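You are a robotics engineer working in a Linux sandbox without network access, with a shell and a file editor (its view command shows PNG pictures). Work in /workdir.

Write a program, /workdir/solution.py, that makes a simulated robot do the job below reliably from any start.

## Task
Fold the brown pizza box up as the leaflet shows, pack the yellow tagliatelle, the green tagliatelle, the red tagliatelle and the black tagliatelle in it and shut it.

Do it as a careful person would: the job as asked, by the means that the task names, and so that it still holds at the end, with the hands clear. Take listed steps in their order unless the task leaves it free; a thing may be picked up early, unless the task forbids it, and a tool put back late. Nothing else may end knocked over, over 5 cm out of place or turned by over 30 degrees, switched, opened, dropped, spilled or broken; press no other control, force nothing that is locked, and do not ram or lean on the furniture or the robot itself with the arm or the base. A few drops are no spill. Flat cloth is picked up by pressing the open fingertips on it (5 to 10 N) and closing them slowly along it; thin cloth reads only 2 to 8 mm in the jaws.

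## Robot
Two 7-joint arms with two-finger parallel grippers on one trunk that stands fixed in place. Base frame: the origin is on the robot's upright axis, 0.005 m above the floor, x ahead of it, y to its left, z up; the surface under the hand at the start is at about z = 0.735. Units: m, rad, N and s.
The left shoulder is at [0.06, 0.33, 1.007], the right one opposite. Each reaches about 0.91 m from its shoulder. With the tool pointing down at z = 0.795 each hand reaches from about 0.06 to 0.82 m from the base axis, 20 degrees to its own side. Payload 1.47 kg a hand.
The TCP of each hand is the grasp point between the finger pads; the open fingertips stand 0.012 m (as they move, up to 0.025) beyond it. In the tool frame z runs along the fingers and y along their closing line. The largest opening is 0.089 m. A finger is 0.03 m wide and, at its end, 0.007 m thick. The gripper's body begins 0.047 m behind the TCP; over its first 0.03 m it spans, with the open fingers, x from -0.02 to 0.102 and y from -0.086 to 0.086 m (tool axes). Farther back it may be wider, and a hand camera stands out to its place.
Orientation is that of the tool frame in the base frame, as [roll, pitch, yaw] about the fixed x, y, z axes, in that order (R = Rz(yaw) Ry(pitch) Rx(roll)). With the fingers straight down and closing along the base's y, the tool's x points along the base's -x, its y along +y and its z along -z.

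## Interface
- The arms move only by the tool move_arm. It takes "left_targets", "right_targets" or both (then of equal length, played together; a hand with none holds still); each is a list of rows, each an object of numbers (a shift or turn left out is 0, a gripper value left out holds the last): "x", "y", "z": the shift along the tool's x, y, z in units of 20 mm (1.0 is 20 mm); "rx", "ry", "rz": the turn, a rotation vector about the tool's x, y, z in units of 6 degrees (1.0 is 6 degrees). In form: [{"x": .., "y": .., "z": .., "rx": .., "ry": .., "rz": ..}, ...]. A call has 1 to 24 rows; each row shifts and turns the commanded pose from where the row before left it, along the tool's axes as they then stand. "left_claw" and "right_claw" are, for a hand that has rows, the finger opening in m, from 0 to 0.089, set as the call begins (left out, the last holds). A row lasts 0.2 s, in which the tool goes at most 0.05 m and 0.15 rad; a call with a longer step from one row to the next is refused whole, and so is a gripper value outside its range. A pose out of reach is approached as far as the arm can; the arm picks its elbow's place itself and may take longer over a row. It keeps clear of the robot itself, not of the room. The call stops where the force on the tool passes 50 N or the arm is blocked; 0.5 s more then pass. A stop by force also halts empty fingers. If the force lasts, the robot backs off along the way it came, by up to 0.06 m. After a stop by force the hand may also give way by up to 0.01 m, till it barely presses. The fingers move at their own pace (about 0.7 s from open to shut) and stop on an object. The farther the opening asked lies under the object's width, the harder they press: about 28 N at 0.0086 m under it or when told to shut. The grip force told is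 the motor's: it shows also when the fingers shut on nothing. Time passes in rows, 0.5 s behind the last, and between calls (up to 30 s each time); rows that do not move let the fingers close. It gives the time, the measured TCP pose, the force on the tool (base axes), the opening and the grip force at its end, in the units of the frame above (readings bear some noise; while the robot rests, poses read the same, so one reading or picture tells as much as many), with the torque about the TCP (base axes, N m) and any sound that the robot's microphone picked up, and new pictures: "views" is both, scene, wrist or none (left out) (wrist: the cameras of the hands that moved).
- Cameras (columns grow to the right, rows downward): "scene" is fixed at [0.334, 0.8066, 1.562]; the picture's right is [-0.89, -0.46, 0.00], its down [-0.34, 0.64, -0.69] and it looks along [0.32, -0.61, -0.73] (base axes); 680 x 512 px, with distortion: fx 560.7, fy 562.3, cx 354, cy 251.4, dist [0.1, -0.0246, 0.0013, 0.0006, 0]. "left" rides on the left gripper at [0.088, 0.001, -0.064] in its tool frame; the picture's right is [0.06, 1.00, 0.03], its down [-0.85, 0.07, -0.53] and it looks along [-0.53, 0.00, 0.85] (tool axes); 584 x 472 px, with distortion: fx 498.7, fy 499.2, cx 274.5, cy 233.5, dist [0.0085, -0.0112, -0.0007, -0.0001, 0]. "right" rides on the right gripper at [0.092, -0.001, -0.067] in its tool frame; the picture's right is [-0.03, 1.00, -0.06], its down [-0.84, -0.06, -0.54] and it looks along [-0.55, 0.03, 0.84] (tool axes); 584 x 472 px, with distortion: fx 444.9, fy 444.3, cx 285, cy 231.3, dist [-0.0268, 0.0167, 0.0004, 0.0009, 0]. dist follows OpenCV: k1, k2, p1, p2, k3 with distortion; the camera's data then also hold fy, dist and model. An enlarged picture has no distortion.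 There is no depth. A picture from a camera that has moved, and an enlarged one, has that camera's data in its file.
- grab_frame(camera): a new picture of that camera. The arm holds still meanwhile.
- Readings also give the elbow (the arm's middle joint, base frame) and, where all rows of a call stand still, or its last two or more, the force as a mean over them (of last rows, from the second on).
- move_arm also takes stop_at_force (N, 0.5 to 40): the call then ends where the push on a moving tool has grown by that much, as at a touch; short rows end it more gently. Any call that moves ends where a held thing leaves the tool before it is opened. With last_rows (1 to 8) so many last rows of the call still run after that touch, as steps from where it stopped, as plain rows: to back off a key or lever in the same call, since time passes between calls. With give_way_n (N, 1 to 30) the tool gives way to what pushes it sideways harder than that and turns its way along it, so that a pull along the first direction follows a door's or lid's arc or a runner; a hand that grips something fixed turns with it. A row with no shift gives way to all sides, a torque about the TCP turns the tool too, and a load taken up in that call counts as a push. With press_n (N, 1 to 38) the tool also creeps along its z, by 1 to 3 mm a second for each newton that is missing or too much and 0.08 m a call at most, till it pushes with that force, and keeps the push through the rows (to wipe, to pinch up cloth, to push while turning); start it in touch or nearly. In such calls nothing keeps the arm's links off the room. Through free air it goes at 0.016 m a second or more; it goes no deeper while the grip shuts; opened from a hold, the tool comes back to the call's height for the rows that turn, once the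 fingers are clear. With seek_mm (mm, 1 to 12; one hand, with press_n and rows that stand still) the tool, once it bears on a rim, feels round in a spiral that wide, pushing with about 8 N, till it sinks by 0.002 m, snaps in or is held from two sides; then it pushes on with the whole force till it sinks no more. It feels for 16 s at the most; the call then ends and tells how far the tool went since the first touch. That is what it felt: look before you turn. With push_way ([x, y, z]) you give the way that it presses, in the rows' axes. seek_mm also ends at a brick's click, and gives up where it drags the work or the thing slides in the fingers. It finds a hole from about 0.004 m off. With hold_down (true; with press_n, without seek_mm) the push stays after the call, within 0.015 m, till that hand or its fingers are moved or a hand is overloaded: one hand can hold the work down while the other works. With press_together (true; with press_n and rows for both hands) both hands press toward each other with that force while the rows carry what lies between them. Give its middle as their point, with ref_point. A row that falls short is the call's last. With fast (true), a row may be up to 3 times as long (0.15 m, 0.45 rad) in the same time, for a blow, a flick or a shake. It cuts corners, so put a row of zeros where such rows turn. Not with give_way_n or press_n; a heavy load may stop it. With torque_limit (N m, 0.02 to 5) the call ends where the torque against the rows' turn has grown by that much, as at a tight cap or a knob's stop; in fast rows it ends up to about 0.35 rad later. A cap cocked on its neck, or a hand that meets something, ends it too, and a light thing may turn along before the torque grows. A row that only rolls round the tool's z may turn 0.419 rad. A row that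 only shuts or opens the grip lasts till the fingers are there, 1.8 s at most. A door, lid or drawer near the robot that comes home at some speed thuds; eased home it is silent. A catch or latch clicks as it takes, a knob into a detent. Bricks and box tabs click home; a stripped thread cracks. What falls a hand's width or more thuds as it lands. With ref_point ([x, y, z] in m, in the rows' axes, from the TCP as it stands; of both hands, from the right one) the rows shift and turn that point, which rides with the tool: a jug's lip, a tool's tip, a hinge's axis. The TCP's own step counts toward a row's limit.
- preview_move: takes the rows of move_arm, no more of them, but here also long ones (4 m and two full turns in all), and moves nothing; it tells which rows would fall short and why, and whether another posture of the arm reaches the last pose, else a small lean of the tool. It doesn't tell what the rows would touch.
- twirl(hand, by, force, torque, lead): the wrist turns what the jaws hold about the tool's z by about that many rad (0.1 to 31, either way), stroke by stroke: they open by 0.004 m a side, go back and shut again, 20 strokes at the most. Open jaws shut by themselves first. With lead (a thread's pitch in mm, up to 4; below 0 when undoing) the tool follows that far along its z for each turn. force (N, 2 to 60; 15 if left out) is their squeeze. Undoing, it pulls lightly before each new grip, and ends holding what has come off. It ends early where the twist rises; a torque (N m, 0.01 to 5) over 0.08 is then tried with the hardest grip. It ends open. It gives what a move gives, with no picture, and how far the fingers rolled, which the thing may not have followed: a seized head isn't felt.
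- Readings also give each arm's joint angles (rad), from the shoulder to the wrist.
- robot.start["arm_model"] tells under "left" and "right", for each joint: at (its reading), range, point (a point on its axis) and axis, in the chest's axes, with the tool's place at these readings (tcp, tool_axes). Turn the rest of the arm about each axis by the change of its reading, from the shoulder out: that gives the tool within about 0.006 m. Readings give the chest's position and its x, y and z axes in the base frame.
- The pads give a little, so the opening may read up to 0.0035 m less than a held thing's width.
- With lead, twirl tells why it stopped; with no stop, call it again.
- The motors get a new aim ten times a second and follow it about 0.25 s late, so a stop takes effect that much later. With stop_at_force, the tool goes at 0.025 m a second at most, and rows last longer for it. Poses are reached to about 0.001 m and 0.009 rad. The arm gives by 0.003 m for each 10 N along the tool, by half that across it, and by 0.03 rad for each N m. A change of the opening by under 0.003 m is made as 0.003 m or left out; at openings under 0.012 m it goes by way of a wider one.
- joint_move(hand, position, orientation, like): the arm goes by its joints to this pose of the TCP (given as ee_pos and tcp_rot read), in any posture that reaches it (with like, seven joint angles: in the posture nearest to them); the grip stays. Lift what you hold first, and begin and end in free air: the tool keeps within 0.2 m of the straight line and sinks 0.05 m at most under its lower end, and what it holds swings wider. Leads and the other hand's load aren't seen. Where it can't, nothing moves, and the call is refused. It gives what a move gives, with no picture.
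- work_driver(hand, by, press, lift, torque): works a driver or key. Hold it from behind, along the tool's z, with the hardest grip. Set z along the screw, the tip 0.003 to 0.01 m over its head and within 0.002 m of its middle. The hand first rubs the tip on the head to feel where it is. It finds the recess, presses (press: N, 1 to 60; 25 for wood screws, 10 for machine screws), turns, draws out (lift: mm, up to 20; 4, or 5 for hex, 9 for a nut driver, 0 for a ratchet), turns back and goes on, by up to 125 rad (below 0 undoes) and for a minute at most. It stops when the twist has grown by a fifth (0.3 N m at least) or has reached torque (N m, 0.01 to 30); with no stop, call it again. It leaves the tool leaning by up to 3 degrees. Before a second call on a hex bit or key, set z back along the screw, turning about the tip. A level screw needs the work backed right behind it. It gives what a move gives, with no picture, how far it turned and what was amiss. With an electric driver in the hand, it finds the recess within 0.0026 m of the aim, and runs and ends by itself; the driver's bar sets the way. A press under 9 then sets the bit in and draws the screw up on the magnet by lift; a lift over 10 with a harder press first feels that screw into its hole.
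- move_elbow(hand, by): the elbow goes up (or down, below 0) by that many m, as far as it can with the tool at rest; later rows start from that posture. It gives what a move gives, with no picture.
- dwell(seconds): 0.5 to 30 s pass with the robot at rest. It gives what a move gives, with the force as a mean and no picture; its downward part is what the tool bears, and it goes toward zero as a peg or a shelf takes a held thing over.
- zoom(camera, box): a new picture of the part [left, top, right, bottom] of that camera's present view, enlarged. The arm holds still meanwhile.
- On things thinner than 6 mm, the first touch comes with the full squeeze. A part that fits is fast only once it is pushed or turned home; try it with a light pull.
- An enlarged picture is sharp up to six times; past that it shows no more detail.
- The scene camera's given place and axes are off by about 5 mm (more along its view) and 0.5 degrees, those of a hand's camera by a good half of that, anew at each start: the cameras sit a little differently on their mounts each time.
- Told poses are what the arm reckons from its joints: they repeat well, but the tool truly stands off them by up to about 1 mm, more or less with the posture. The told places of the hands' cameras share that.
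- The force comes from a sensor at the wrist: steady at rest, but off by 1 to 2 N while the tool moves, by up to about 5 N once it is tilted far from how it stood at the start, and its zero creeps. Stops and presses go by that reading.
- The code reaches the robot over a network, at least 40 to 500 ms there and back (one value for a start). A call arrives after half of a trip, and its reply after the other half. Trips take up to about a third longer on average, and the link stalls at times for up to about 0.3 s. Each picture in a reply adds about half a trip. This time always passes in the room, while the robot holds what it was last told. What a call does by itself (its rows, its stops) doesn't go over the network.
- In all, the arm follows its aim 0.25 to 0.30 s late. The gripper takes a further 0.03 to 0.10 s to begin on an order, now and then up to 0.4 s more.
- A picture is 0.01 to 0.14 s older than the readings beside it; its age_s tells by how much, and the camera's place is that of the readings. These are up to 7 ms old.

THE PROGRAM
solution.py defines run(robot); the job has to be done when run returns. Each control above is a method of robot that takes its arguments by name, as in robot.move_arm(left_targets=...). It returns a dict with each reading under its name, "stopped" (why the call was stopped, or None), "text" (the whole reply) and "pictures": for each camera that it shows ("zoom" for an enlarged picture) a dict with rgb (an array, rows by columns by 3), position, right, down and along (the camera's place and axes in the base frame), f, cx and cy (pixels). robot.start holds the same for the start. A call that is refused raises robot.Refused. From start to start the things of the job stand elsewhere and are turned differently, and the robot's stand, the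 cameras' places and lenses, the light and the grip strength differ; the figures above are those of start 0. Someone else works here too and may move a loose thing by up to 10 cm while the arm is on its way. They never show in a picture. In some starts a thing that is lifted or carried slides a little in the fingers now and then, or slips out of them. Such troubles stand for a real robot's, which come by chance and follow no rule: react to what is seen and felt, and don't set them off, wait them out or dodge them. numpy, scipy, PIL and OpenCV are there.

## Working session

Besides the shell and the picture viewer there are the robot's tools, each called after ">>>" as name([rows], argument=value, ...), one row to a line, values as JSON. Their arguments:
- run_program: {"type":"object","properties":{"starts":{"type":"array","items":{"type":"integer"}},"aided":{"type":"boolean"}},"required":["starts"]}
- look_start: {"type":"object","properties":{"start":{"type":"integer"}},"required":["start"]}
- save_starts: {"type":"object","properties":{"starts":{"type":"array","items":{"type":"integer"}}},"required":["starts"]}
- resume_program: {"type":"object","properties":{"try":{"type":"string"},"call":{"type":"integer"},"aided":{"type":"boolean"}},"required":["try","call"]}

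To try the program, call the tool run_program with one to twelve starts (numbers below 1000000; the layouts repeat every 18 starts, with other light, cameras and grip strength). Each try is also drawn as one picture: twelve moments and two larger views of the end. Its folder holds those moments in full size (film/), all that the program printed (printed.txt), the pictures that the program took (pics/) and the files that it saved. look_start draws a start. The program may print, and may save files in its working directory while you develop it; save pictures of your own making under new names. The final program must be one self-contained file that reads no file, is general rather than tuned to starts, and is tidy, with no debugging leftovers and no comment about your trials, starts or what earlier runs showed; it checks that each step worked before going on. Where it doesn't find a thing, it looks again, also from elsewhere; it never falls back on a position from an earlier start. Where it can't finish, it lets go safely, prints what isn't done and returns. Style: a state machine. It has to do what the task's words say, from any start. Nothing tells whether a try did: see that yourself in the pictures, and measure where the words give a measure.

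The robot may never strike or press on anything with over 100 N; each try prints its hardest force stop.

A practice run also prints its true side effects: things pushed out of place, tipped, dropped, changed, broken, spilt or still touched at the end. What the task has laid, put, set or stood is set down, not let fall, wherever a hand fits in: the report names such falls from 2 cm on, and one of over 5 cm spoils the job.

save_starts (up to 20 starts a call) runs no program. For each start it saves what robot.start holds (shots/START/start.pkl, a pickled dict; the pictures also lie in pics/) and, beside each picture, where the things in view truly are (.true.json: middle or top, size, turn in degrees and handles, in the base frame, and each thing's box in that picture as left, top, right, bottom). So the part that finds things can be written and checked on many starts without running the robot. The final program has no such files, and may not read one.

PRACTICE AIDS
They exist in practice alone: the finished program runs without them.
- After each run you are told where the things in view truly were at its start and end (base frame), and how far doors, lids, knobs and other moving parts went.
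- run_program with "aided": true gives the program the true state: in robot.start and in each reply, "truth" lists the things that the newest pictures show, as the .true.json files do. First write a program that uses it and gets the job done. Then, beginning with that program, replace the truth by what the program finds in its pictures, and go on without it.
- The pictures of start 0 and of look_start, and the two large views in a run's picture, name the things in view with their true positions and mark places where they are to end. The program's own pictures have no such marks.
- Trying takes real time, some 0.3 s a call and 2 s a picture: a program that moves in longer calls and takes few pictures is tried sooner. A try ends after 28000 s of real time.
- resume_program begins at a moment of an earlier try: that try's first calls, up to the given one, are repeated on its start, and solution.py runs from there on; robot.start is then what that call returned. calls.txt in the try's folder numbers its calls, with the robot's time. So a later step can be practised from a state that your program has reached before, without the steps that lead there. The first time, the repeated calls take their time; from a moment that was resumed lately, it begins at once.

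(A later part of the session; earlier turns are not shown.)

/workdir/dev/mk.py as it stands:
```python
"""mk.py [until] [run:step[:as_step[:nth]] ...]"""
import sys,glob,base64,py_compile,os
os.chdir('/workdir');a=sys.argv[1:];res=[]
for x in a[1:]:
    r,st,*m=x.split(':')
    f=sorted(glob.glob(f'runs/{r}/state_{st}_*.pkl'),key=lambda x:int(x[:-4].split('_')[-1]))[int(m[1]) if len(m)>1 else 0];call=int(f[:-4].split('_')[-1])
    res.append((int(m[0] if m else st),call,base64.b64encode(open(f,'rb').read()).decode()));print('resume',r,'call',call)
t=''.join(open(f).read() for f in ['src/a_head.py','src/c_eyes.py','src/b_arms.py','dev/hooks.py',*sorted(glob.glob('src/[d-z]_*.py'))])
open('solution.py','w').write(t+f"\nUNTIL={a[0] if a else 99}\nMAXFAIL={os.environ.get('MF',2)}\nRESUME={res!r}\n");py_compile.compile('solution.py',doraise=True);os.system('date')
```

>>> run_program(starts=[205,206,207,208,209,210])

```text
start 205: the program ran to its end; ended at 119 s after 65 calls; force stops 0; side effects: none; picture: runs/067_start205/film.png
truly, at the start (base frame, m): brown pizza box middle [0.502, 0.117, 0.736], turned 21.0 degrees; tagliatelle middle [0.445, -0.412, 0.747], turned 85.0 degrees; brown pizza box inside top [0.501, 0.119, 0.737], turned 21.0 degrees; tagliatelle middle [0.543, -0.268, 0.747], turned 114.0 degrees; tagliatelle middle [0.523, -0.202, 0.747], turned -39.0 degrees; tagliatelle middle [0.42, -0.135, 0.747], turned 63.0 degrees; black salt vial middle [0.587, -0.449, 0.789], turned 49.0 degrees; red salt vial middle [0.484, -0.547, 0.789], turned 156.0 degrees; brown pizza box left side middle [0.401, 0.078, 0.736], turned to -0.0 degrees (shut 90.0, open 0.0); brown pizza box left front ear middle [0.441, -0.027,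 0.736], turned to -0.0 degrees (shut 90.0, open 0.0); brown pizza box front wall middle [0.542, 0.011, 0.736], turned to -0.0 degrees (shut 90.0, open 0.0); brown pizza box left back ear middle [0.361, 0.183, 0.736], turned to 0.0 degrees (shut 90.0, open 0.0); brown pizza box wall top middle [0.553, -0.017, 0.736], turned to -0.0 degrees (shut 90.0, open 0.0); brown pizza box inner wall middle [0.563, -0.044, 0.736], turned to -0.0 degrees (shut 90.0, open 0.0); brown pizza box back wall middle [0.461, 0.223, 0.736], turned to -0.0 degrees (shut 90.0, open 0.0); brown pizza box right side middle [0.603, 0.156, 0.736], turned to -0.0 degrees (shut 90.0, open 0.0)
truly, at the end (base frame, m): brown pizza box middle [0.502, 0.117, 0.736], turned 21.0 degrees; tagliatelle middle [0.445, -0.412, 0.747], turned 85.0 degrees; brown pizza box inside top [0.501, 0.119, 0.738], turned 21.0 degrees; tagliatelle middle [0.543, -0.268, 0.747], turned 114.0 degrees; tagliatelle middle [0.523, -0.202, 0.747], turned -39.0 degrees; tagliatelle middle [0.42, -0.135, 0.747], turned 63.0 degrees; brown pizza box lid middle [0.422, 0.324, 0.736], turned to 0.0 degrees (shut 90.0, open 0.0); brown pizza box left lid wing middle [0.33, 0.292, 0.736], turned to 0.0 degrees (shut 90.0, open 0.0); brown pizza box right lid wing middle [0.512, 0.362, 0.736], turned to 0.0 degrees (shut 90.0, open 0.0); brown pizza box back wall middle [0.461, 0.223, 0.736], turned to -0.0 degrees (shut 90.0, open 0.0); brown pizza box lid flap middle [0.385, 0.42, 0.736], turned to 0.0 degrees (shut 90.0, open 0.0); brown pizza box left back ear middle [0.36, 0.183, 0.736], turned to -0.0 degrees (shut 90.0, open 0.0); brown pizza box right back ear middle [0.562, 0.261, 0.736], turned to -0.0 degrees (shut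 90.0, open 0.0); brown pizza box left side middle [0.401, 0.078, 0.736], turned to 0.0 degrees (shut 90.0, open 0.0); brown pizza box right side middle [0.603, 0.156, 0.736], turned to -0.0 degrees (shut 90.0, open 0.0); brown pizza box left front ear middle [0.441, -0.027, 0.736], turned to 0.0 degrees (shut 90.0, open 0.0)
truly, parts that move: brown pizza box left side turns from 90 (shut) to 0 (open) degrees: -0 at the start, -0 to -0 on the way, 0 at the end; brown pizza box left front ear turns from 90 (shut) to 0 (open) degrees: -0 at the start, -0 to -0 on the way, 0 at the end; brown pizza box front wall turns from 90 (shut) to 0 (open) degrees: -0 at the start, -0 to -0 on the way, 0 at the end; brown pizza box left back ear turns from 90 (shut) to 0 (open) degrees: 0 at the start, 0 to 0 on the way, -0 at the end; brown pizza box wall top turns from 90 (shut) to 0 (open) degrees: -0 at the start, -0 to -0 on the way, -0 at the end; brown pizza box inner wall turns from 90 (shut) to 0 (open) degrees: -0 at the start, -0 to -0 on the way, -0 at the end; brown pizza box back wall turns from 90 (shut) to 0 (open) degrees: -0 at the start, -0 to -0 on the way, -0 at the end; brown pizza box right side turns from 90 (shut) to 0 (open) degrees: -0 at the start, -0 to -0 on the way, -0 at the end
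Could not draw the flat box into reach: the right hand does not bear on the card.
Could not draw the flat box into reach: the right hand does not bear on the card.
Could not draw the flat box into reach: the right hand does not bear on the card.
Could not draw the flat box into reach: the right hand does not bear on the card.
Could not draw the flat box into reach: the right hand does not bear on the card.
Not done: draw the flat box into reach; fold up the far side; fold up the near side; fold in the back ears; fold in the front ears; lift the front wall; fold up the front wall; roll the inner wall over; lock the tabs; draw the tray into reach; fold up the back wall; press the tabs home; crease the near wing; crease the far wing; fold in the far wing; fold in the near wing; fold in the flap; pick up the yellow tagliatelle; set the yellow tagliatelle in the box; see the yellow tagliatelle lie well in the box; pick up the green tagliatelle; set the green tagliatelle in the box; see the green tagliatelle lie well in the box; pick up the red tagliatelle; set the red tagliatelle in the box; see the red tagliatelle lie well in the box; pick up the black tagliatelle; set the black tagliatelle in the box; see the black tagliatelle lie well in the box; shut the lid; see that the lid stays shut

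start 206: the program ran to its end; ended at 696 s after 315 calls; force stops 0; side effects: none; picture: runs/067_start206/film.png
truly, at the start (base frame, m): brown pizza box middle [0.529, 0.171, 0.736], turned 4.0 degrees; tagliatelle middle [0.634, -0.276, 0.748], turned -1.0 degrees; brown pizza box inside top [0.528, 0.172, 0.738], turned 4.0 degrees; tagliatelle middle [0.815, -0.207, 0.748], turned -60.0 degrees; tagliatelle middle [0.73, -0.077, 0.748], turned -120.0 degrees; tagliatelle middle [0.64, -0.145, 0.748], turned 172.0 degrees; red salt vial middle [0.462, -0.304, 0.79], turned -25.0 degrees; brown pizza box left side middle [0.421, 0.163, 0.736], turned to -0.0 degrees (shut 90.0, open 0.0); brown pizza box left front ear middle [0.429, 0.05, 0.736], turned to -0.0 degrees (shut 90.0, open 0.0); brown pizza box left back ear middle [0.413, 0.275, 0.736], turned to 0.0 degrees (shut 90.0, open 0.0); brown pizza box front wall middle [0.537, 0.058, 0.736], turned to -0.0 degrees (shut 90.0, open 0.0); brown pizza box back wall middle [0.52, 0.284, 0.736], turned to -0.0 degrees (shut 90.0, open 0.0); brown pizza box wall top middle [0.539, 0.028, 0.736], turned to -0.0 degrees (shut 90.0, open 0.0); pink salt rock middle [0.749, -0.319, 0.789], turned -151.0 degrees; brown pizza box inner wall middle [0.541, -0.002, 0.736], turned to -0.0 degrees (shut 90.0, open 0.0); brown pizza box right side middle [0.636, 0.179, 0.736], turned to -0.0 degrees (shut 90.0, open 0.0)
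truly, at the end (base frame, m): brown pizza box middle [0.509, 0.048, 0.736], turned 5.0 degrees; brown pizza box wall top middle [0.516, -0.035, 0.79], turned to 85.0 degrees (shut 90.0, open 0.0); red salt vial middle [0.462, -0.304, 0.79], turned -25.0 degrees; brown pizza box front wall middle [0.516, -0.039, 0.763], turned to 89.5 degrees (shut 90.0, open 0.0); brown pizza box inner wall middle [0.516, -0.031, 0.764], turned to 94.2 degrees (shut 90.0, open 0.0); brown pizza box lid flap middle [0.515, -0.028, 0.765], turned to 89.1 degrees (shut 90.0, open 0.0); brown pizza box lid middle [0.509, 0.053, 0.788], turned to 91.1 degrees (shut 90.0, open 0.0); brown pizza box left lid wing middle [0.433, 0.044, 0.767], turned to 91.1 degrees (shut 90.0, open 0.0); brown pizza box right lid wing middle [0.585, 0.056, 0.767], turned to 92.8 degrees (shut 90.0, open 0.0); brown pizza box left side middle [0.428, 0.042, 0.763], turned to 89.3 degrees (shut 90.0, open 0.0); brown pizza box right side middle [0.591, 0.054, 0.763], turned to 89.3 degrees (shut 90.0, open 0.0); pink salt rock middle [0.749, -0.319, 0.789], turned -151.0 degrees; brown pizza box back wall middle [0.502, 0.134, 0.763], turned to 89.9 degrees (shut 90.0, open 0.0)
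truly, parts that move: brown pizza box left side turns from 90 (shut) to 0 (open) degrees: -0 at the start, -0 to 160.9 on the way, 89.3 at the end; brown pizza box left front ear turns from 90 (shut) to 0 (open) degrees: -0 at the start, -75.3 to 162.4 on the way, 89.6 at the end; brown pizza box left back ear turns from 90 (shut) to 0 (open) degrees: 0 at the start, -75.3 to 166.5 on the way, 89.6 at the end; brown pizza box front wall turns from 90 (shut) to 0 (open) degrees: -0 at the start, -0.1 to 91.3 on the way, 89.5 at the end; brown pizza box back wall turns from 90 (shut) to 0 (open) degrees: -0 at the start, -0 to 90.5 on the way, 89.9 at the end; brown pizza box wall top turns from 90 (shut) to 0 (open) degrees: -0 at the start, -0.1 to 86.3 on the way, 85 at the end; brown pizza box inner wall turns from 90 (shut) to 0 (open) degrees: -0 at the start, -0 to 122.8 on the way, 94.2 at the end; brown pizza box right side turns from 90 (shut) to 0 (open) degrees: -0 at the start, -0 to 160.5 on the way, 89.3 at the end

start 207: the program ran to its end; ended at 692 s after 317 calls; force stops 0; side effects: none; picture: runs/067_start207/film.png
truly, at the start (base frame, m): brown pizza box middle [0.56, 0.304, 0.74], turned 2.0 degrees; tagliatelle middle [0.597, -0.017, 0.752], turned 139.0 degrees; brown pizza box inside top [0.56, 0.305, 0.742], turned 2.0 degrees; tagliatelle middle [0.477, -0.046, 0.752], turned -58.0 degrees; tagliatelle middle [0.697, 0.016, 0.752], turned -110.0 degrees; tagliatelle middle [0.673, -0.109, 0.752], turned 78.0 degrees; brown pizza box left front ear middle [0.456, 0.188, 0.74], turned to -0.0 degrees (shut 90.0, open 0.0); brown pizza box left side middle [0.452, 0.3, 0.74], turned to -0.0 degrees (shut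 90.0, open 0.0); brown pizza box front wall middle [0.564, 0.19, 0.74], turned to -0.0 degrees (shut 90.0, open 0.0); brown pizza box wall top middle [0.565, 0.161, 0.74], turned to -0.0 degrees (shut 90.0, open 0.0); brown pizza box left back ear middle [0.449, 0.413, 0.74], turned to 0.0 degrees (shut 90.0, open 0.0); brown pizza box inner wall middle [0.566, 0.131, 0.74], turned to -0.0 degrees (shut 90.0, open 0.0); brown pizza box back wall middle [0.557, 0.417, 0.74], turned to -0.0 degrees (shut 90.0, open 0.0); brown pizza box right front ear middle [0.672, 0.194, 0.74], turned to -0.0 degrees (shut 90.0, open 0.0); brown pizza box right side middle [0.669, 0.307, 0.74], turned to -0.0 degrees (shut 90.0, open 0.0); brown pizza box left lid wing middle [0.456, 0.525, 0.74], turned to 0.0 degrees (shut 90.0, open 0.0)
truly, at the end (base frame, m): brown pizza box middle [0.477, 0.105, 0.74], turned 3.0 degrees; brown pizza box wall top middle [0.481, 0.022, 0.793], turned to 93.7 degrees (shut 90.0, open 0.0); brown pizza box front wall middle [0.481, 0.018, 0.767], turned to 89.5 degrees (shut 90.0, open 0.0); brown pizza box inner wall middle [0.481, 0.025, 0.767], turned to 85.5 degrees (shut 90.0, open 0.0); brown pizza box lid flap middle [0.481, 0.03, 0.77], turned to 87.0 degrees (shut 90.0, open 0.0); brown pizza box lid middle [0.477, 0.112, 0.793], turned to 92.7 degrees (shut 90.0, open 0.0); brown pizza box left lid wing middle [0.401, 0.105, 0.772], turned to 92.9 degrees (shut 90.0, open 0.0); brown pizza box right lid wing middle [0.554, 0.112, 0.772], turned to 90.5 degrees (shut 90.0, open 0.0); brown pizza box left side middle [0.396, 0.101, 0.767], turned to 89.7 degrees (shut 90.0, open 0.0); brown pizza box right side middle [0.559, 0.109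, 0.767], turned to 89.7 degrees (shut 90.0, open 0.0); brown pizza box back wall middle [0.473, 0.193, 0.767], turned to 87.6 degrees (shut 90.0, open 0.0); yellow salt vial middle [0.807, -0.209, 0.794], turned 38.0 degrees
truly, parts that move: brown pizza box left front ear turns from 90 (shut) to 0 (open) degrees: -0 at the start, -78.9 to 162.5 on the way, 89.6 at the end; brown pizza box left side turns from 90 (shut) to 0 (open) degrees: -0 at the start, -0 to 161.9 on the way, 89.7 at the end; brown pizza box front wall turns from 90 (shut) to 0 (open) degrees: -0 at the start, -0.3 to 90.8 on the way, 89.5 at the end; brown pizza box wall top turns from 90 (shut) to 0 (open) degrees: -0 at the start, -0.1 to 97.2 on the way, 93.7 at the end; brown pizza box left back ear turns from 90 (shut) to 0 (open) degrees: 0 at the start, -78.9 to 166.6 on the way, 89.5 at the end; brown pizza box inner wall turns from 90 (shut) to 0 (open) degrees: -0 at the start, -0 to 110.2 on the way, 85.5 at the end; brown pizza box back wall turns from 90 (shut) to 0 (open) degrees: -0 at the start, -0 to 90.5 on the way, 87.6 at the end; brown pizza box right front ear turns from 90 (shut) to 0 (open) degrees: -0 at the start, -78.7 to 162.4 on the way, 89.6 at the end

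start 208: the program ran to its end; ended at 95 s after 55 calls; force stops 0; side effects: none; picture: runs/067_start208/film.png
truly, at the start (base frame, m): brown pizza box middle [0.612, 0.286, 0.732], turned -24.0 degrees; tagliatelle middle [0.633, -0.011, 0.744], turned -7.0 degrees; brown pizza box inside top [0.613, 0.288, 0.733], turned -24.0 degrees; tagliatelle middle [0.677, -0.101, 0.744], turned -140.0 degrees; tagliatelle middle [0.563, -0.183, 0.744], turned 172.0 degrees; tagliatelle middle [0.533, -0.071, 0.744], turned -153.0 degrees; brown pizza box left front ear middle [0.469, 0.226, 0.732], turned to -0.0 degrees (shut 90.0, open 0.0); carousel sleeve middle [0.662, -0.618, 0.761], turned -62.0 degrees; brown pizza box left side middle [0.513, 0.329, 0.732], turned to -0.0 degrees (shut 90.0, open 0.0); brown pizza box front wall middle [0.567, 0.182, 0.732], turned to -0.0 degrees (shut 90.0, open 0.0); brown pizza box wall top middle [0.555, 0.155, 0.732], turned to -0.0 degrees (shut 90.0, open 0.0); brown pizza box inner wall middle [0.544, 0.128, 0.732], turned to -0.0 degrees (shut 90.0, open 0.0); brown pizza box left back ear middle [0.558, 0.432, 0.732], turned to 0.0 degrees (shut 90.0, open 0.0); brown pizza box right front ear middle [0.667, 0.14, 0.732], turned to -0.0 degrees (shut 90.0, open 0.0); brown pizza box back wall middle [0.658, 0.39, 0.732], turned to -0.0 degrees (shut 90.0, open 0.0); brown pizza box right side middle [0.712, 0.243, 0.732], turned to -0.0 degrees (shut 90.0, open 0.0)
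truly, at the end (base frame, m): brown pizza box middle [0.551, 0.23, 0.732], turned 2.0 degrees; tagliatelle middle [0.633, -0.011, 0.744], turned -7.0 degrees; brown pizza box inside top [0.551, 0.232, 0.734], turned 2.0 degrees; tagliatelle middle [0.677, -0.101, 0.744], turned -140.0 degrees; tagliatelle middle [0.563, -0.183, 0.744], turned 172.0 degrees; tagliatelle middle [0.533, -0.071, 0.744], turned -153.0 degrees; brown pizza box inner wall middle [0.557, 0.058, 0.732], turned to 0.0 degrees (shut 90.0, open 0.0); brown pizza box wall top middle [0.556, 0.087, 0.732], turned to -0.0 degrees (shut 90.0, open 0.0); brown pizza box left lid wing middle [0.445, 0.451, 0.732], turned to 0.1 degrees (shut 90.0, open 0.0); brown pizza box left back ear middle [0.439, 0.339, 0.732], turned to 0.0 degrees (shut 90.0, open 0.0); brown pizza box lid middle [0.543, 0.451, 0.732], turned to 0.0 degrees (shut 90.0, open 0.0); brown pizza box front wall middle [0.555, 0.117, 0.732], turned to 0.0 degrees (shut 90.0, open 0.0); brown pizza box back wall middle [0.547, 0.343, 0.732], turned to -0.0 degrees (shut 90.0, open 0.0); brown pizza box left front ear middle [0.447, 0.114, 0.732], turned to 0.0 degrees (shut 90.0, open 0.0); brown pizza box right front ear middle [0.663, 0.122, 0.732], turned to 0.0 degrees (shut 90.0, open 0.0); brown pizza box lid flap middle [0.539, 0.555, 0.732], turned to 0.0 degrees (shut 90.0, open 0.0)
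truly, parts that move: brown pizza box left front ear turns from 90 (shut) to 0 (open) degrees: -0 at the start, -0 to -0 on the way, 0 at the end; brown pizza box left side turns from 90 (shut) to 0 (open) degrees: -0 at the start, -0 to -0 on the way, 0 at the end; brown pizza box front wall turns from 90 (shut) to 0 (open) degrees: -0 at the start, -0 to -0 on the way, 0 at the end; brown pizza box wall top turns from 90 (shut) to 0 (open) degrees: -0 at the start, -0 to -0 on the way, -0 at the end; brown pizza box inner wall turns from 90 (shut) to 0 (open) degrees: -0 at the start, -0 to -0 on the way, 0 at the end; brown pizza box left back ear turns from 90 (shut) to 0 (open) degrees: 0 at the start, 0 to 0 on the way, 0 at the end; brown pizza box right front ear turns from 90 (shut) to 0 (open) degrees: -0 at the start, -0 to -0 on the way, 0 at the end; brown pizza box back wall turns from 90 (shut) to 0 (open) degrees: -0 at the start, -0 to -0 on the way, -0 at the end
Could not fold up the far side: the right hand does not bear on the card.
Could not fold up the far side: the right hand does not bear on the card.
Could not fold up the far side: the right hand does not bear on the card.
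Could not fold up the far side: the right hand does not bear on the card.
Could not fold up the far side: the right hand does not bear on the card.
Not done: fold up the far side; fold up the near side; fold in the back ears; fold in the front ears; lift the front wall; fold up the front wall; roll the inner wall over; lock the tabs; draw the tray into reach; fold up the back wall; press the tabs home; crease the near wing; crease the far wing; fold in the far wing; fold in the near wing; fold in the flap; pick up the yellow tagliatelle; set the yellow tagliatelle in the box; see the yellow tagliatelle lie well in the box; pick up the green tagliatelle; set the green tagliatelle in the box; see the green tagliatelle lie well in the box; pick up the red tagliatelle; set the red tagliatelle in the box; see the red tagliatelle lie well in the box; pick up the black tagliatelle; set the black tagliatelle in the box; see the black tagliatelle lie well in the box; shut the lid; see that the lid stays shut

start 209: the program ran to its end; ended at 622 s after 316 calls; force stops 1, the hardest at 50 N; side effects: none; picture: runs/067_start209/film.png
truly, at the start (base frame, m): brown pizza box middle [0.609, 0.142, 0.739], turned -5.0 degrees; tagliatelle middle [0.625, -0.232, 0.75], turned -12.0 degrees; brown pizza box inside top [0.609, 0.144, 0.74], turned -5.0 degrees; tagliatelle middle [0.746, -0.169, 0.75], turned 6.0 degrees; tagliatelle middle [0.788, -0.299, 0.75], turned 67.0 degrees; tagliatelle middle [0.795, -0.066, 0.75], turned 132.0 degrees; brown pizza box left side middle [0.501, 0.152, 0.739], turned to -0.0 degrees (shut 90.0, open 0.0); brown pizza box left back ear middle [0.512, 0.264, 0.739], turned to 0.0 degrees (shut 90.0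, open 0.0); brown pizza box left front ear middle [0.491, 0.04, 0.739], turned to -0.0 degrees (shut 90.0, open 0.0); brown pizza box back wall middle [0.62, 0.255, 0.739], turned to -0.0 degrees (shut 90.0, open 0.0); brown pizza box front wall middle [0.598, 0.029, 0.739], turned to -0.0 degrees (shut 90.0, open 0.0); brown pizza box wall top middle [0.595, 0.0, 0.739], turned to -0.0 degrees (shut 90.0, open 0.0); brown pizza box left lid wing middle [0.533, 0.375, 0.739], turned to 0.0 degrees (shut 90.0, open 0.0); brown pizza box inner wall middle [0.593, -0.03, 0.739], turned to -0.0 degrees (shut 90.0, open 0.0); brown pizza box lid middle [0.63, 0.362, 0.739], turned to 0.0 degrees (shut 90.0, open 0.0); brown pizza box right side middle [0.717, 0.132, 0.739], turned to -0.0 degrees (shut 90.0, open 0.0)
truly, at the end (base frame, m): brown pizza box middle [0.581, 0.003, 0.739], turned 1.0 degrees; brown pizza box wall top middle [0.583, -0.081, 0.792], turned to 88.4 degrees (shut 90.0, open 0.0); brown pizza box front wall middle [0.583, -0.084, 0.765], turned to 89.4 degrees (shut 90.0, open 0.0); brown pizza box inner wall middle [0.583, -0.077, 0.766], turned to 90.8 degrees (shut 90.0, open 0.0); brown pizza box lid flap middle [0.583, -0.072, 0.769], turned to 87.2 degrees (shut 90.0, open 0.0); brown pizza box left front ear middle [0.531, -0.082, 0.766], turned to 89.6 degrees (shut 90.0, open 0.0); brown pizza box lid middle [0.581, 0.01, 0.792], turned to 92.5 degrees (shut 90.0, open 0.0); brown pizza box right lid wing middle [0.658, 0.008, 0.771], turned to 91.8 degrees (shut 90.0, open 0.0); brown pizza box left lid wing middle [0.504, 0.005, 0.771], turned to 89.3 degrees (shut 90.0, open 0.0); brown pizza box left side middle [0.5, 0.001,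 0.765], turned to 89.3 degrees (shut 90.0, open 0.0); brown pizza box right side middle [0.663, 0.005, 0.765], turned to 89.3 degrees (shut 90.0, open 0.0); green salt vial middle [0.887, -0.2, 0.792], turned 147.0 degrees; herb oil bottle middle [0.786, -0.48, 0.838], turned 140.0 degrees; brown pizza box back wall middle [0.579, 0.091, 0.765], turned to 87.6 degrees (shut 90.0, open 0.0)
truly, parts that move: brown pizza box left side turns from 90 (shut) to 0 (open) degrees: -0 at the start, -0 to 160.7 on the way, 89.3 at the end; brown pizza box left back ear turns from 90 (shut) to 0 (open) degrees: 0 at the start, -75.1 to 168.7 on the way, 89.5 at the end; brown pizza box left front ear turns from 90 (shut) to 0 (open) degrees: -0 at the start, -75.2 to 161.6 on the way, 89.6 at the end; brown pizza box back wall turns from 90 (shut) to 0 (open) degrees: -0 at the start, -0.1 to 90.5 on the way, 87.6 at the end; brown pizza box front wall turns from 90 (shut) to 0 (open) degrees: -0 at the start, -0.2 to 91.5 on the way, 89.4 at the end; brown pizza box wall top turns from 90 (shut) to 0 (open) degrees: -0 at the start, -0.1 to 89.9 on the way, 88.4 at the end; brown pizza box left lid wing turns from 90 (shut) to 0 (open) degrees: 0 at the start, 0 to 172 on the way, 89.3 at the end; brown pizza box inner wall turns from 90 (shut) to 0 (open) degrees: -0 at the start, -0 to 122.8 on the way, 90.8 at the end

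start 210: the program ran to its end; ended at 623 s after 316 calls; force stops 0; side effects: none; picture: runs/067_start210/film.png
truly, at the start (base frame, m): brown pizza box middle [0.527, 0.175, 0.738], turned 4.0 degrees; tagliatelle middle [0.588, -0.089, 0.749], turned 144.0 degrees; brown pizza box inside top [0.526, 0.177, 0.74], turned 4.0 degrees; tagliatelle middle [0.505, -0.147, 0.749], turned 156.0 degrees; tagliatelle middle [0.557, -0.298, 0.749], turned 112.0 degrees; tagliatelle middle [0.728, 0.0, 0.749], turned 142.0 degrees; white salt vial middle [0.519, -0.471, 0.792], turned -110.0 degrees; brown pizza box left side middle [0.419, 0.168, 0.738], turned to -0.0 degrees (shut 90.0, open 0.0); brown pizza box left back ear middle [0.411, 0.28, 0.738], turned to 0.0 degrees (shut 90.0, open 0.0); brown pizza box back wall middle [0.519, 0.288, 0.738], turned to -0.0 degrees (shut 90.0, open 0.0); brown pizza box left front ear middle [0.426, 0.056, 0.738], turned to -0.0 degrees (shut 90.0, open 0.0); brown pizza box front wall middle [0.534, 0.062, 0.738], turned to -0.0 degrees (shut 90.0, open 0.0); brown pizza box left lid wing middle [0.415, 0.393, 0.738], turned to 0.0 degrees (shut 90.0, open 0.0); brown pizza box right side middle [0.635, 0.182, 0.738], turned to -0.0 degrees (shut 90.0, open 0.0); brown pizza box right back ear middle [0.627, 0.294, 0.738], turned to 0.0 degrees (shut 90.0, open 0.0); brown pizza box lid middle [0.512, 0.396, 0.738], turned to 0.0 degrees (shut 90.0, open 0.0)
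truly, at the end (base frame, m): brown pizza box wall top middle [0.468, -0.008, 0.791], turned to 89.4 degrees (shut 90.0, open 0.0); brown pizza box front wall middle [0.468, -0.012, 0.765], turned to 89.5 degrees (shut 90.0, open 0.0); brown pizza box inner wall middle [0.468, -0.005, 0.765], turned to 89.8 degrees (shut 90.0, open 0.0); brown pizza box lid flap middle [0.468, 0.0, 0.765], turned to 85.9 degrees (shut 90.0, open 0.0); brown pizza box lid middle [0.471, 0.082, 0.789], turned to 93.8 degrees (shut 90.0, open 0.0); brown pizza box right side middle [0.553, 0.072, 0.765], turned to 89.5 degrees (shut 90.0, open 0.0); brown pizza box left side middle [0.389, 0.078, 0.765], turned to 89.5 degrees (shut 90.0, open 0.0); brown pizza box right lid wing middle [0.549, 0.077, 0.768], turned to 88.7 degrees (shut 90.0, open 0.0); brown pizza box left lid wing middle [0.394, 0.082, 0.768], turned to 88.5 degrees (shut 90.0, open 0.0); brown pizza box back wall middle [0.474, 0.163, 0.765], turned to 87.7 degrees (shut 90.0, open 0.0); white salt vial middle [0.519, -0.471, 0.792], turned -110.0 degrees
truly, parts that move: brown pizza box left side turns from 90 (shut) to 0 (open) degrees: -0 at the start, -0.1 to 162.1 on the way, 89.5 at the end; brown pizza box left back ear turns from 90 (shut) to 0 (open) degrees: 0 at the start, -78.9 to 168.9 on the way, 89.5 at the end; brown pizza box back wall turns from 90 (shut) to 0 (open) degrees: -0 at the start, -0 to 90.5 on the way, 87.7 at the end; brown pizza box left front ear turns from 90 (shut) to 0 (open) degrees: -0 at the start, -78.9 to 164.9 on the way, 89.6 at the end; brown pizza box front wall turns from 90 (shut) to 0 (open) degrees: -0 at the start, -0 to 90.7 on the way, 89.5 at the end; brown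 pizza box left lid wing turns from 90 (shut) to 0 (open) degrees: 0 at the start, 0 to 172 on the way, 88.5 at the end; brown pizza box right side turns from 90 (shut) to 0 (open) degrees: -0 at the start, -0 to 161.9 on the way, 89.5 at the end; brown pizza box right back ear turns from 90 (shut) to 0 (open) degrees: 0 at the start, -78.9 to 167.1 on the way, 89.5 at the end
```

```bash
cd /workdir
sed -n 14,36p runs/067_start205/calls.txt | cut -c1-330; echo; sed -n 26,42p runs/067_start208/calls.txt | cut -c1-330
```

```text
14 19.6 s grab_frame
15 23.2 s move_arm
16 25.6 s move_arm
17 27.9 s move_arm
18 29.9 s move_arm
19 30.9 s move_arm
20 32.5 s move_arm
21 33.5 s move_arm
22 35.5 s move_arm
23 38.4 s move_arm
24 40.3 s move_arm
25 42.4 s move_arm
26 45.4 s move_arm
27 47.4 s move_arm
28 48.6 s move_arm
29 49.7 s move_arm
30 50.7 s move_arm
31 52.9 s move_arm
32 55.2 s move_arm
33 57.8 s move_arm
34 59.6 s move_arm
35 62.4 s move_arm
36 65.5 s move_arm

26 56.4 s move_arm
27 56.7 s grab_frame
28 58.6 s move_arm
29 60.3 s move_arm
30 61.3 s move_arm
31 62.7 s move_arm
32 63.6 s move_arm
33 65.5 s move_arm
34 67.4 s move_arm
35 68.5 s move_arm
36 69.5 s move_arm
37 70.8 s move_arm
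38 71.8 s move_arm
39 73.5 s move_arm
40 74.7 s move_arm
41 75.6 s move_arm
42 77.0 s move_arm
```

View /workdir/runs/067_start208/film.png

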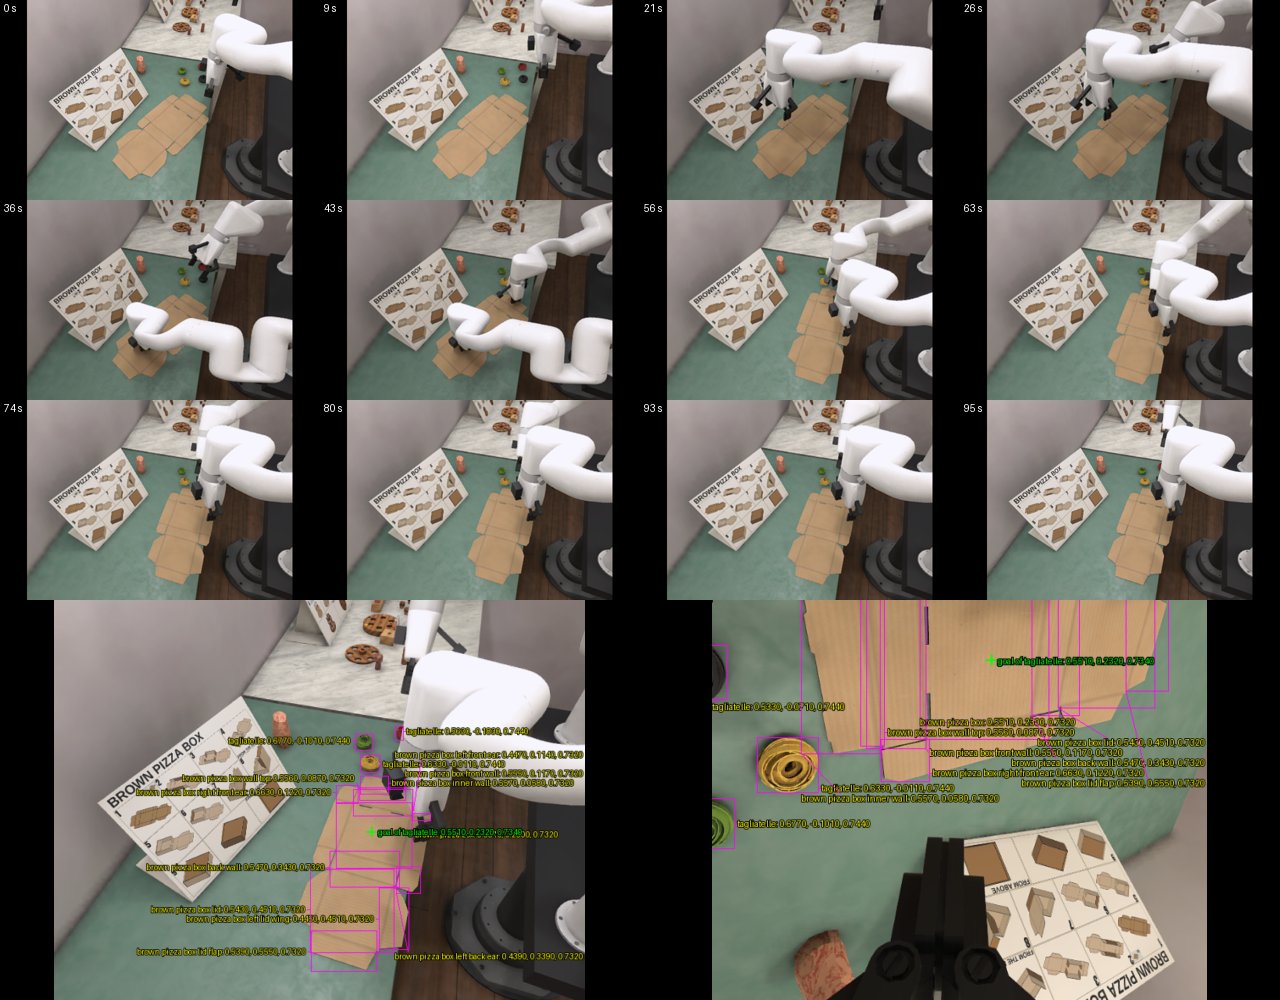

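```bash
cd /workdir && cp solution.py tmp/final_067.py && MF=0 python3 dev/mk.py 3
```

```text
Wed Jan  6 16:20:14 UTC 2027
```

>>> run_program(starts=[205,208], aided=true)

```text
start 205: the program ran to its end; ended at 41 s after 25 calls; force stops 0; side effects: none; picture: runs/068_start205/film.png
truly, at the start (base frame, m): brown pizza box middle [0.502, 0.117, 0.736], turned 21.0 degrees; tagliatelle middle [0.445, -0.412, 0.747], turned 85.0 degrees; brown pizza box inside top [0.501, 0.119, 0.737], turned 21.0 degrees; tagliatelle middle [0.543, -0.268, 0.747], turned 114.0 degrees; tagliatelle middle [0.523, -0.202, 0.747], turned -39.0 degrees; tagliatelle middle [0.42, -0.135, 0.747], turned 63.0 degrees; black salt vial middle [0.587, -0.449, 0.789], turned 49.0 degrees; red salt vial middle [0.484, -0.547, 0.789], turned 156.0 degrees; brown pizza box left side middle [0.401, 0.078, 0.736], turned to -0.0 degrees (shut 90.0, open 0.0); brown pizza box left front ear middle [0.441, -0.027, 0.736], turned to -0.0 degrees (shut 90.0, open 0.0); brown pizza box front wall middle [0.542, 0.011, 0.736], turned to -0.0 degrees (shut 90.0, open 0.0); brown pizza box left back ear middle [0.361, 0.183, 0.736], turned to 0.0 degrees (shut 90.0, open 0.0); brown pizza box wall top middle [0.553, -0.017, 0.736], turned to -0.0 degrees (shut 90.0, open 0.0); brown pizza box inner wall middle [0.563, -0.044, 0.736], turned to -0.0 degrees (shut 90.0, open 0.0); brown pizza box back wall middle [0.461, 0.223, 0.736], turned to -0.0 degrees (shut 90.0, open 0.0); brown pizza box right side middle [0.603, 0.156, 0.736], turned to -0.0 degrees (shut 90.0, open 0.0)
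truly, at the end (base frame, m): brown pizza box middle [0.502, 0.117, 0.736], turned 21.0 degrees; tagliatelle middle [0.445, -0.412, 0.747], turned 85.0 degrees; brown pizza box inside top [0.501, 0.118, 0.738], turned 21.0 degrees; tagliatelle middle [0.543, -0.268, 0.747], turned 114.0 degrees; tagliatelle middle [0.523, -0.202, 0.747], turned -39.0 degrees; tagliatelle middle [0.42, -0.135, 0.747], turned 63.0 degrees; brown pizza box lid middle [0.422, 0.324, 0.736], turned to 0.0 degrees (shut 90.0, open 0.0); brown pizza box left lid wing middle [0.33, 0.292, 0.736], turned to 0.0 degrees (shut 90.0, open 0.0); brown pizza box right lid wing middle [0.512, 0.362, 0.736], turned to 0.0 degrees (shut 90.0, open 0.0); brown pizza box back wall middle [0.461, 0.223, 0.736], turned to -0.0 degrees (shut 90.0, open 0.0); brown pizza box lid flap middle [0.385, 0.42, 0.736], turned to 0.0 degrees (shut 90.0, open 0.0); brown pizza box left back ear middle [0.361, 0.183, 0.736], turned to -0.0 degrees (shut 90.0, open 0.0); brown pizza box right back ear middle [0.562, 0.261, 0.736], turned to -0.0 degrees (shut 90.0, open 0.0); brown pizza box left side middle [0.401, 0.078, 0.736], turned to 0.0 degrees (shut 90.0, open 0.0); brown pizza box right side middle [0.603, 0.156, 0.736], turned to -0.0 degrees (shut 90.0, open 0.0); brown pizza box left front ear middle [0.441, -0.027, 0.736], turned to 0.0 degrees (shut 90.0, open 0.0)
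truly, parts that move: brown pizza box left side turns from 90 (shut) to 0 (open) degrees: -0 at the start, -0 to -0 on the way, 0 at the end; brown pizza box left front ear turns from 90 (shut) to 0 (open) degrees: -0 at the start, -0 to -0 on the way, 0 at the end; brown pizza box front wall turns from 90 (shut) to 0 (open) degrees: -0 at the start, -0 to -0 on the way, 0 at the end; brown pizza box left back ear turns from 90 (shut) to 0 (open) degrees: 0 at the start, 0 to 0 on the way, -0 at the end; brown pizza box wall top turns from 90 (shut) to 0 (open) degrees: -0 at the start, -0 to -0 on the way, -0 at the end; brown pizza box inner wall turns from 90 (shut) to 0 (open) degrees: -0 at the start, -0 to -0 on the way, -0 at the end; brown pizza box back wall turns from 90 (shut) to 0 (open) degrees: -0 at the start, -0 to -0 on the way, -0 at the end; brown pizza box right side turns from 90 (shut) to 0 (open) degrees: -0 at the start, -0 to -0 on the way, -0 at the end
Could not draw the flat box into reach: the right hand does not bear on the card.

start 208: the program ran to its end; ended at 67 s after 34 calls; force stops 0; side effects: none; picture: runs/068_start208/film.png
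truly, at the start (base frame, m): brown pizza box middle [0.612, 0.286, 0.732], turned -24.0 degrees; tagliatelle middle [0.633, -0.011, 0.744], turned -7.0 degrees; brown pizza box inside top [0.613, 0.288, 0.733], turned -24.0 degrees; tagliatelle middle [0.677, -0.101, 0.744], turned -140.0 degrees; tagliatelle middle [0.563, -0.183, 0.744], turned 172.0 degrees; tagliatelle middle [0.533, -0.071, 0.744], turned -153.0 degrees; brown pizza box left front ear middle [0.469, 0.226, 0.732], turned to -0.0 degrees (shut 90.0, open 0.0); carousel sleeve middle [0.662, -0.618, 0.761], turned -62.0 degrees; brown pizza box left side middle [0.513, 0.329, 0.732], turned to -0.0 degrees (shut 90.0, open 0.0); brown pizza box front wall middle [0.567, 0.182, 0.732], turned to -0.0 degrees (shut 90.0, open 0.0); brown pizza box wall top middle [0.555, 0.155, 0.732], turned to -0.0 degrees (shut 90.0, open 0.0); brown pizza box inner wall middle [0.544, 0.128, 0.732], turned to -0.0 degrees (shut 90.0, open 0.0); brown pizza box left back ear middle [0.558, 0.432, 0.732], turned to 0.0 degrees (shut 90.0, open 0.0); brown pizza box right front ear middle [0.667, 0.14, 0.732], turned to -0.0 degrees (shut 90.0, open 0.0); brown pizza box back wall middle [0.658, 0.39, 0.732], turned to -0.0 degrees (shut 90.0, open 0.0); brown pizza box right side middle [0.712, 0.243, 0.732], turned to -0.0 degrees (shut 90.0, open 0.0)
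truly, at the end (base frame, m): brown pizza box middle [0.55, 0.23, 0.732], turned 2.0 degrees; tagliatelle middle [0.633, -0.011, 0.744], turned -7.0 degrees; brown pizza box inside top [0.55, 0.231, 0.734], turned 2.0 degrees; tagliatelle middle [0.677, -0.101, 0.744], turned -140.0 degrees; brown pizza box wall top middle [0.555, 0.087, 0.732], turned to -0.0 degrees (shut 90.0, open 0.0); brown pizza box front wall middle [0.554, 0.116, 0.732], turned to -0.0 degrees (shut 90.0, open 0.0); brown pizza box inner wall middle [0.556, 0.057, 0.732], turned to 0.0 degrees (shut 90.0, open 0.0); brown pizza box left front ear middle [0.446, 0.113, 0.732], turned to 0.0 degrees (shut 90.0, open 0.0); brown pizza box right front ear middle [0.662, 0.121, 0.732], turned to 0.0 degrees (shut 90.0, open 0.0); brown pizza box left side middle [0.441, 0.226, 0.732], turned to 0.0 degrees (shut 90.0, open 0.0); brown pizza box right side middle [0.658, 0.234, 0.732], turned to 0.0 degrees (shut 90.0, open 0.0); brown pizza box back wall middle [0.545, 0.343, 0.732], turned to 0.0 degrees (shut 90.0, open 0.0); brown pizza box left back ear middle [0.438, 0.338, 0.732], turned to 0.0 degrees (shut 90.0, open 0.0); brown pizza box right back ear middle [0.653, 0.346, 0.732], turned to 0.0 degrees (shut 90.0, open 0.0); brown pizza box left lid wing middle [0.444, 0.451, 0.732], turned to 0.0 degrees (shut 90.0, open 0.0); brown pizza box lid middle [0.541, 0.451, 0.732], turned to 0.0 degrees (shut 90.0, open 0.0)
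truly, parts that move: brown pizza box left front ear turns from 90 (shut) to 0 (open) degrees: -0 at the start, -0 to -0 on the way, 0 at the end; brown pizza box left side turns from 90 (shut) to 0 (open) degrees: -0 at the start, -0 to -0 on the way, 0 at the end; brown pizza box front wall turns from 90 (shut) to 0 (open) degrees: -0 at the start, -0 to -0 on the way, -0 at the end; brown pizza box wall top turns from 90 (shut) to 0 (open) degrees: -0 at the start, -0 to -0 on the way, -0 at the end; brown pizza box inner wall turns from 90 (shut) to 0 (open) degrees: -0 at the start, -0 to -0 on the way, 0 at the end; brown pizza box left back ear turns from 90 (shut) to 0 (open) degrees: 0 at the start, 0 to 0 on the way, 0 at the end; brown pizza box right front ear turns from 90 (shut) to 0 (open) degrees: -0 at the start, -0 to -0 on the way, 0 at the end; brown pizza box back wall turns from 90 (shut) to 0 (open) degrees: -0 at the start, -0 to -0 on the way, 0 at the end
Could not fold up the far side: the right hand does not bear on the card.
```

```bash
cd /workdir && cat runs/068_start205/log.txt | cut -c1-260; sed -n 14,24p runs/068_start205/all.txt | cut -c1-200; echo; cat runs/068_start208/log.txt | cut -c1-260; sed -n 25,33p runs/068_start208/all.txt | cut -c1-200; echo;  awk '/^== 1 /,/^== 3 /' runs/061_start10/log.txt | head -12 | cut -c1-200;  sed -n 25,31p runs/061_start10/all.txt | cut -c1-200
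```

```text
== 0 0 find the flat box
   ! 11 right hand out of reach, approached as far as the arm can: row 3 (row 3: the arm would meet the robot's body; short by 0.0 m and 0.367 rad)
   ! 12 right hand out of reach, approached as far as the arm can: row 1 (row 1: joint 7 at its end (1 is at the shoulder); short by 0.016 m and 0.14 rad)
   ! 13 right hand out of reach, approached as far as the arm can: row 1 (row 1: joint 7 at its end (1 is at the shoulder); short by 0.015 m and 0.14 rad)
14 survey err(2.0 0.5)-0.1 moved (0 0) 0.0 sup215 c0.78
== 1 14 he flat box into reach
station (161 125 0) 24 -> (107 150 0) 0 cost 563 gap 18
17 t28 card l(0.4 214.4 3.0) F(-0.5 -0.2 0.7) err(2.0 0.5)-0.1 
   ! 19 right hand out of reach, approached as far as the arm can: row 1 (row 1: the arm would meet the robot's body; short by 0.0 m and 0.384 rad)
   ! 20 right hand out of reach, approached as far as the arm can: row 1 (row 1: joint 7 at its end (1 is at the shoulder); short by 0.02 m and 0.14 rad)
   ! 21 right hand out of reach, approached as far as the arm can: row 1 (row 1: the arm would meet the robot's body; short by 0.027 m and 0.14 rad)
23 t39 hold r(-197.0 -262.5 260.1) F(0.2 -0.1 0.1) lF(-2 2 12) 
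FAILED the right hand does not bear on the card
END draw the flat box into reach real37 box(502 117 736)21 
14 grab_frame tNone box(502 117 736)21 taken
15 move_arm t23.6 l[8] (430 306 1022) F(-0.2 0.2 -0.1) w89 q(0.6 -0.3 -0.4 2.2 -0.3 1.4 -0.9) box(502 117 736)21 
16 move_arm t26.0 l[8] (423 316 772) F(-0.6 -0.2 0.0) w0 q(0.7 0.1 -0.6 2.6 0.1 0.4 -1.2) box(502 117 736)21 
17 move_arm t28.4 l[18] (424 316 762) F(-0.4 -0.4 0.7) w0 q(0.7 0.1 -0.6 2.6 0.2 0.4 -1.3) box(502 117 736)21 stopped in row 8 (left hand): F
18 move_arm t30.4 l[6] (424 316 761) F(-2.6 0.2 11.1) w0 q(0.7 0.1 -0.6 2.6 0.2 0.4 -1.3) box(502 117 736)21 
19 move_arm t31.4 lF(-2.6 1.6 13.5) r[5] (442 -190 1102) F(-0.1 0.0 -0.2) w89 q(-2.1 -1.5 0.6 1.5 1.3 2.7 3.1) box(502 117 736)21 right hand out of reach, approached as far as the arm can: row 1 (row 
20 move_arm t33.0 lF(-2.6 0.2 11.0) r[18] (443 -189 1102) F(-0.1 0.2 0.2) w0 q(-2.1 -1.5 0.6 1.5 1.3 2.7 3.1) box(502 117 736)21 right hand out of reach, approached as far as the arm can: row 1 (row 1
21 move_arm t34.0 lF(-2.4 0.1 11.0) r[15] (443 -189 1102) F(-0.3 0.4 0.1) w0 q(-2.1 -1.5 0.6 1.5 1.3 2.7 3.1) box(502 117 736)21 right hand out of reach, approached as far as the arm can: row 1 (row 1
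22 move_arm t36.0 lF(-2.3 0.7 12.1) r[6] (435 -192 1079) F(-0.1 0.1 0.1) w0 q(-2.1 -1.6 0.6 1.6 1.3 2.7 3.0) box(502 117 736)21 
23 move_arm t38.9 lF(-2.6 0.3 10.5) r[10] (415 -200 1018) F(0.2 0.0 0.1) w0 q(-2.0 -1.8 0.6 1.9 1.3 2.7 3.0) box(502 117 736)21 
24 move_arm t40.7 l[5] (421 316 858) F(-0.1 -0.3 0.0) w0 q(0.6 -0.2 -0.6 2.6 -0.2 0.7 -1.0) box(502 117 736)21 

== 0 0 find the flat box
14 survey err(-0.1 -0.2)-0.5 moved (0 0) 0.0 sup237 c0.91
== 1 14 he flat box into reach
station (171 275 0) -28 -> (107 220 0) 0 cost 631 gap 16
17 t35 card l(-0.2 215.6 3.0) F(-0.1 -0.3 0.6) err(0.8 0.2)-0.5 
21 t44 hold r(-1.1 -172.8 1.4) F(-1.0 -1.5 11.7) lF(-0 0 18) 
22 t49 slid l(-189.6 164.1 2.4) F(5.0 7.3 23.1) r(-1.1 -172.8 1.7) F(-3.8 1.4 11.5) err(-81.8 -13.2)25.5 
26 locate err(0.8 0.2)-0.1 moved (-3 3) -2.1 sup43 c0.46
== 2 26 fold up the far side
   ! 28 right hand out of reach, approached as far as the arm can: row 5 (row 5: joint 3, 7 at its end (1 is at the shoulder); short by 0.014 m and 0.087 rad)
   ! 29 right hand out of reach, approached as far as the arm can: row 1 (row 1: joint 3, 7 at its end (1 is at the shoulder); short by 0.019 m and 0.052 rad)
   ! 30 right hand out of reach, approached as far as the arm can: row 3 (row 3: joint 3, 7 at its end (1 is at the shoulder); short by 0.0 m and 0.0 rad)
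   ! 31 right hand out of reach, approached as far as the arm can: row 1 (row 1: joint 3, 7 at its end (1 is at the shoulder); short by 0.0 m and 0.0 rad)
31 t63 hold r(-0.2 -74.8 45.5) F(0.3 -0.6 0.1) lF(-0 0 0) err(0.8 0.2)-0.1 
FAILED the right hand does not bear on the card
END fold up the far side real64 box(550 230 732)2 
25 move_arm t55.6 l[12] (468 401 946) F(-0.2 0.2 0.0) w89 q(1.3 -0.8 -1.3 2.2 -0.8 1.3 -2.1) box(550 230 732)2 
26 grab_frame tNone box(550 230 732)2 taken
27 move_arm t57.9 r[5] (565 51 817) F(-0.7 -0.2 -0.2) w0 q(-2.2 -0.8 2.7 1.5 0.3 1.0 -2.7) box(550 230 732)2 
28 move_arm t59.6 r[7] (554 143 812) F(0.3 -0.7 -0.2) w0 q(-2.4 -0.7 3.1 1.6 0.8 0.7 -3.1) box(550 230 732)2 right hand out of reach, approached as far as the arm can: row 5 (row 5: joint 3, 7 at its 
29 move_arm t60.6 r[3] (555 145 808) F(0.6 -0.2 -0.6) w0 q(-2.4 -0.7 3.1 1.5 0.8 0.7 -3.1) box(550 230 732)2 right hand out of reach, approached as far as the arm can: row 1 (row 1: joint 3, 7 at its 
30 move_arm t61.9 r[6] (552 143 798) F(0.5 -0.5 0.1) w0 q(-2.4 -0.8 3.1 1.5 0.8 0.7 -3.1) box(550 230 732)2 right hand out of reach, approached as far as the arm can: row 3 (row 3: joint 3, 7 at its e
31 move_arm t62.9 r[10] (552 143 798) F(0.3 -0.6 0.1) w0 q(-2.4 -0.8 3.1 1.5 0.8 0.7 -3.1) box(550 230 732)2 right hand out of reach, approached as far as the arm can: row 1 (row 1: joint 3, 7 at its 
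32 move_arm t64.6 l[5] (468 402 1046) F(-0.6 0.1 -0.2) w89 q(1.3 -0.8 -1.1 2.0 -0.6 1.6 -2.1) box(550 230 732)2 
33 move_arm t66.5 r[5] (553 93 883) F(0.5 -0.6 -0.1) w0 q(-2.4 -0.5 3.0 1.7 0.7 0.8 -3.0) box(550 230 732)2 

== 1 13 he flat box into reach
station (171 274 0) -28 -> (107 215 0) 0 cost 628 gap 16
16 t30 card l(0.3 214.8 3.0) F(0.1 0.1 0.4) err(-0.2 0.1)-0.5 
20 t40 hold r(-1.2 -171.6 3.3) F(-0.1 -1.0 11.9) lF(0 -0 18) 
21 t44 slid l(-186.4 164.9 2.7) F(6.5 7.5 23.6) r(-1.2 -171.6 3.3) F(-3.6 1.4 12.6) err(-83.0 -11.4)25.5 
25 locate err(-0.7 -0.2)-0.3 moved (-3 5) -1.9 sup42 c0.41
== 2 25 fold up the far side
29 t61 hold r(-1.0 -60.6 5.0) F(-1.8 -0.6 36.4) lF(0 -0 -0) err(-0.7 -0.2)-0.3 
31 locate err(-0.1 -0.4)-0.1 moved (-1 0) -0.2 sup35 c0.88
34 t70 table l(156.2 -60.4 -0.3) F(-1.4 0.2 3.0) rF(-2 -1 36) 
35 t73 loaded l(148.9 -58.6 3.7) F(19.9 -0.4 -1.2) err(0.1 0.6)0.9 Rs=4 
36 t75 pry l(145.0 -58.2 19.3) F(19.5 0.3 -1.0) rF(-6 -3 39) err(-1.1 0.4)0.9 Rs=21 
25 grab_frame tNone box(548 227 732)2 taken
26 move_arm t54.1 r[5] (565 46 817) F(-0.3 -0.3 0.2) w0 q(0.6 0.7 0.1 1.5 -0.1 1.0 -2.5) box(548 227 732)2 
27 move_arm t56.5 r[7] (552 153 761) F(0.4 -0.1 0.1) w0 q(0.2 1.0 0.6 1.6 0.2 0.4 -2.8) box(548 227 732)2 
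28 move_arm t58.5 r[6] (551 153 755) F(0.1 -0.4 10.8) w0 q(0.2 1.0 0.6 1.6 0.2 0.4 -2.8) box(548 227 732)2 
29 move_arm t61.4 r[10] (550 152 754) F(-1.8 -0.7 36.4) w0 q(0.2 1.0 0.6 1.6 0.1 0.3 -2.8) box(548 227 732)2 
30 move_arm t62.9 l[3] (470 402 946) F(0.0 -0.1 -0.3) w89 q(1.8 0.3 -2.0 2.3 0.4 1.1 -3.0) rF(-1.8 -0.5 36.3) box(548 227 732)2 
31 grab_frame tNone box(548 227 732)2 taken
```

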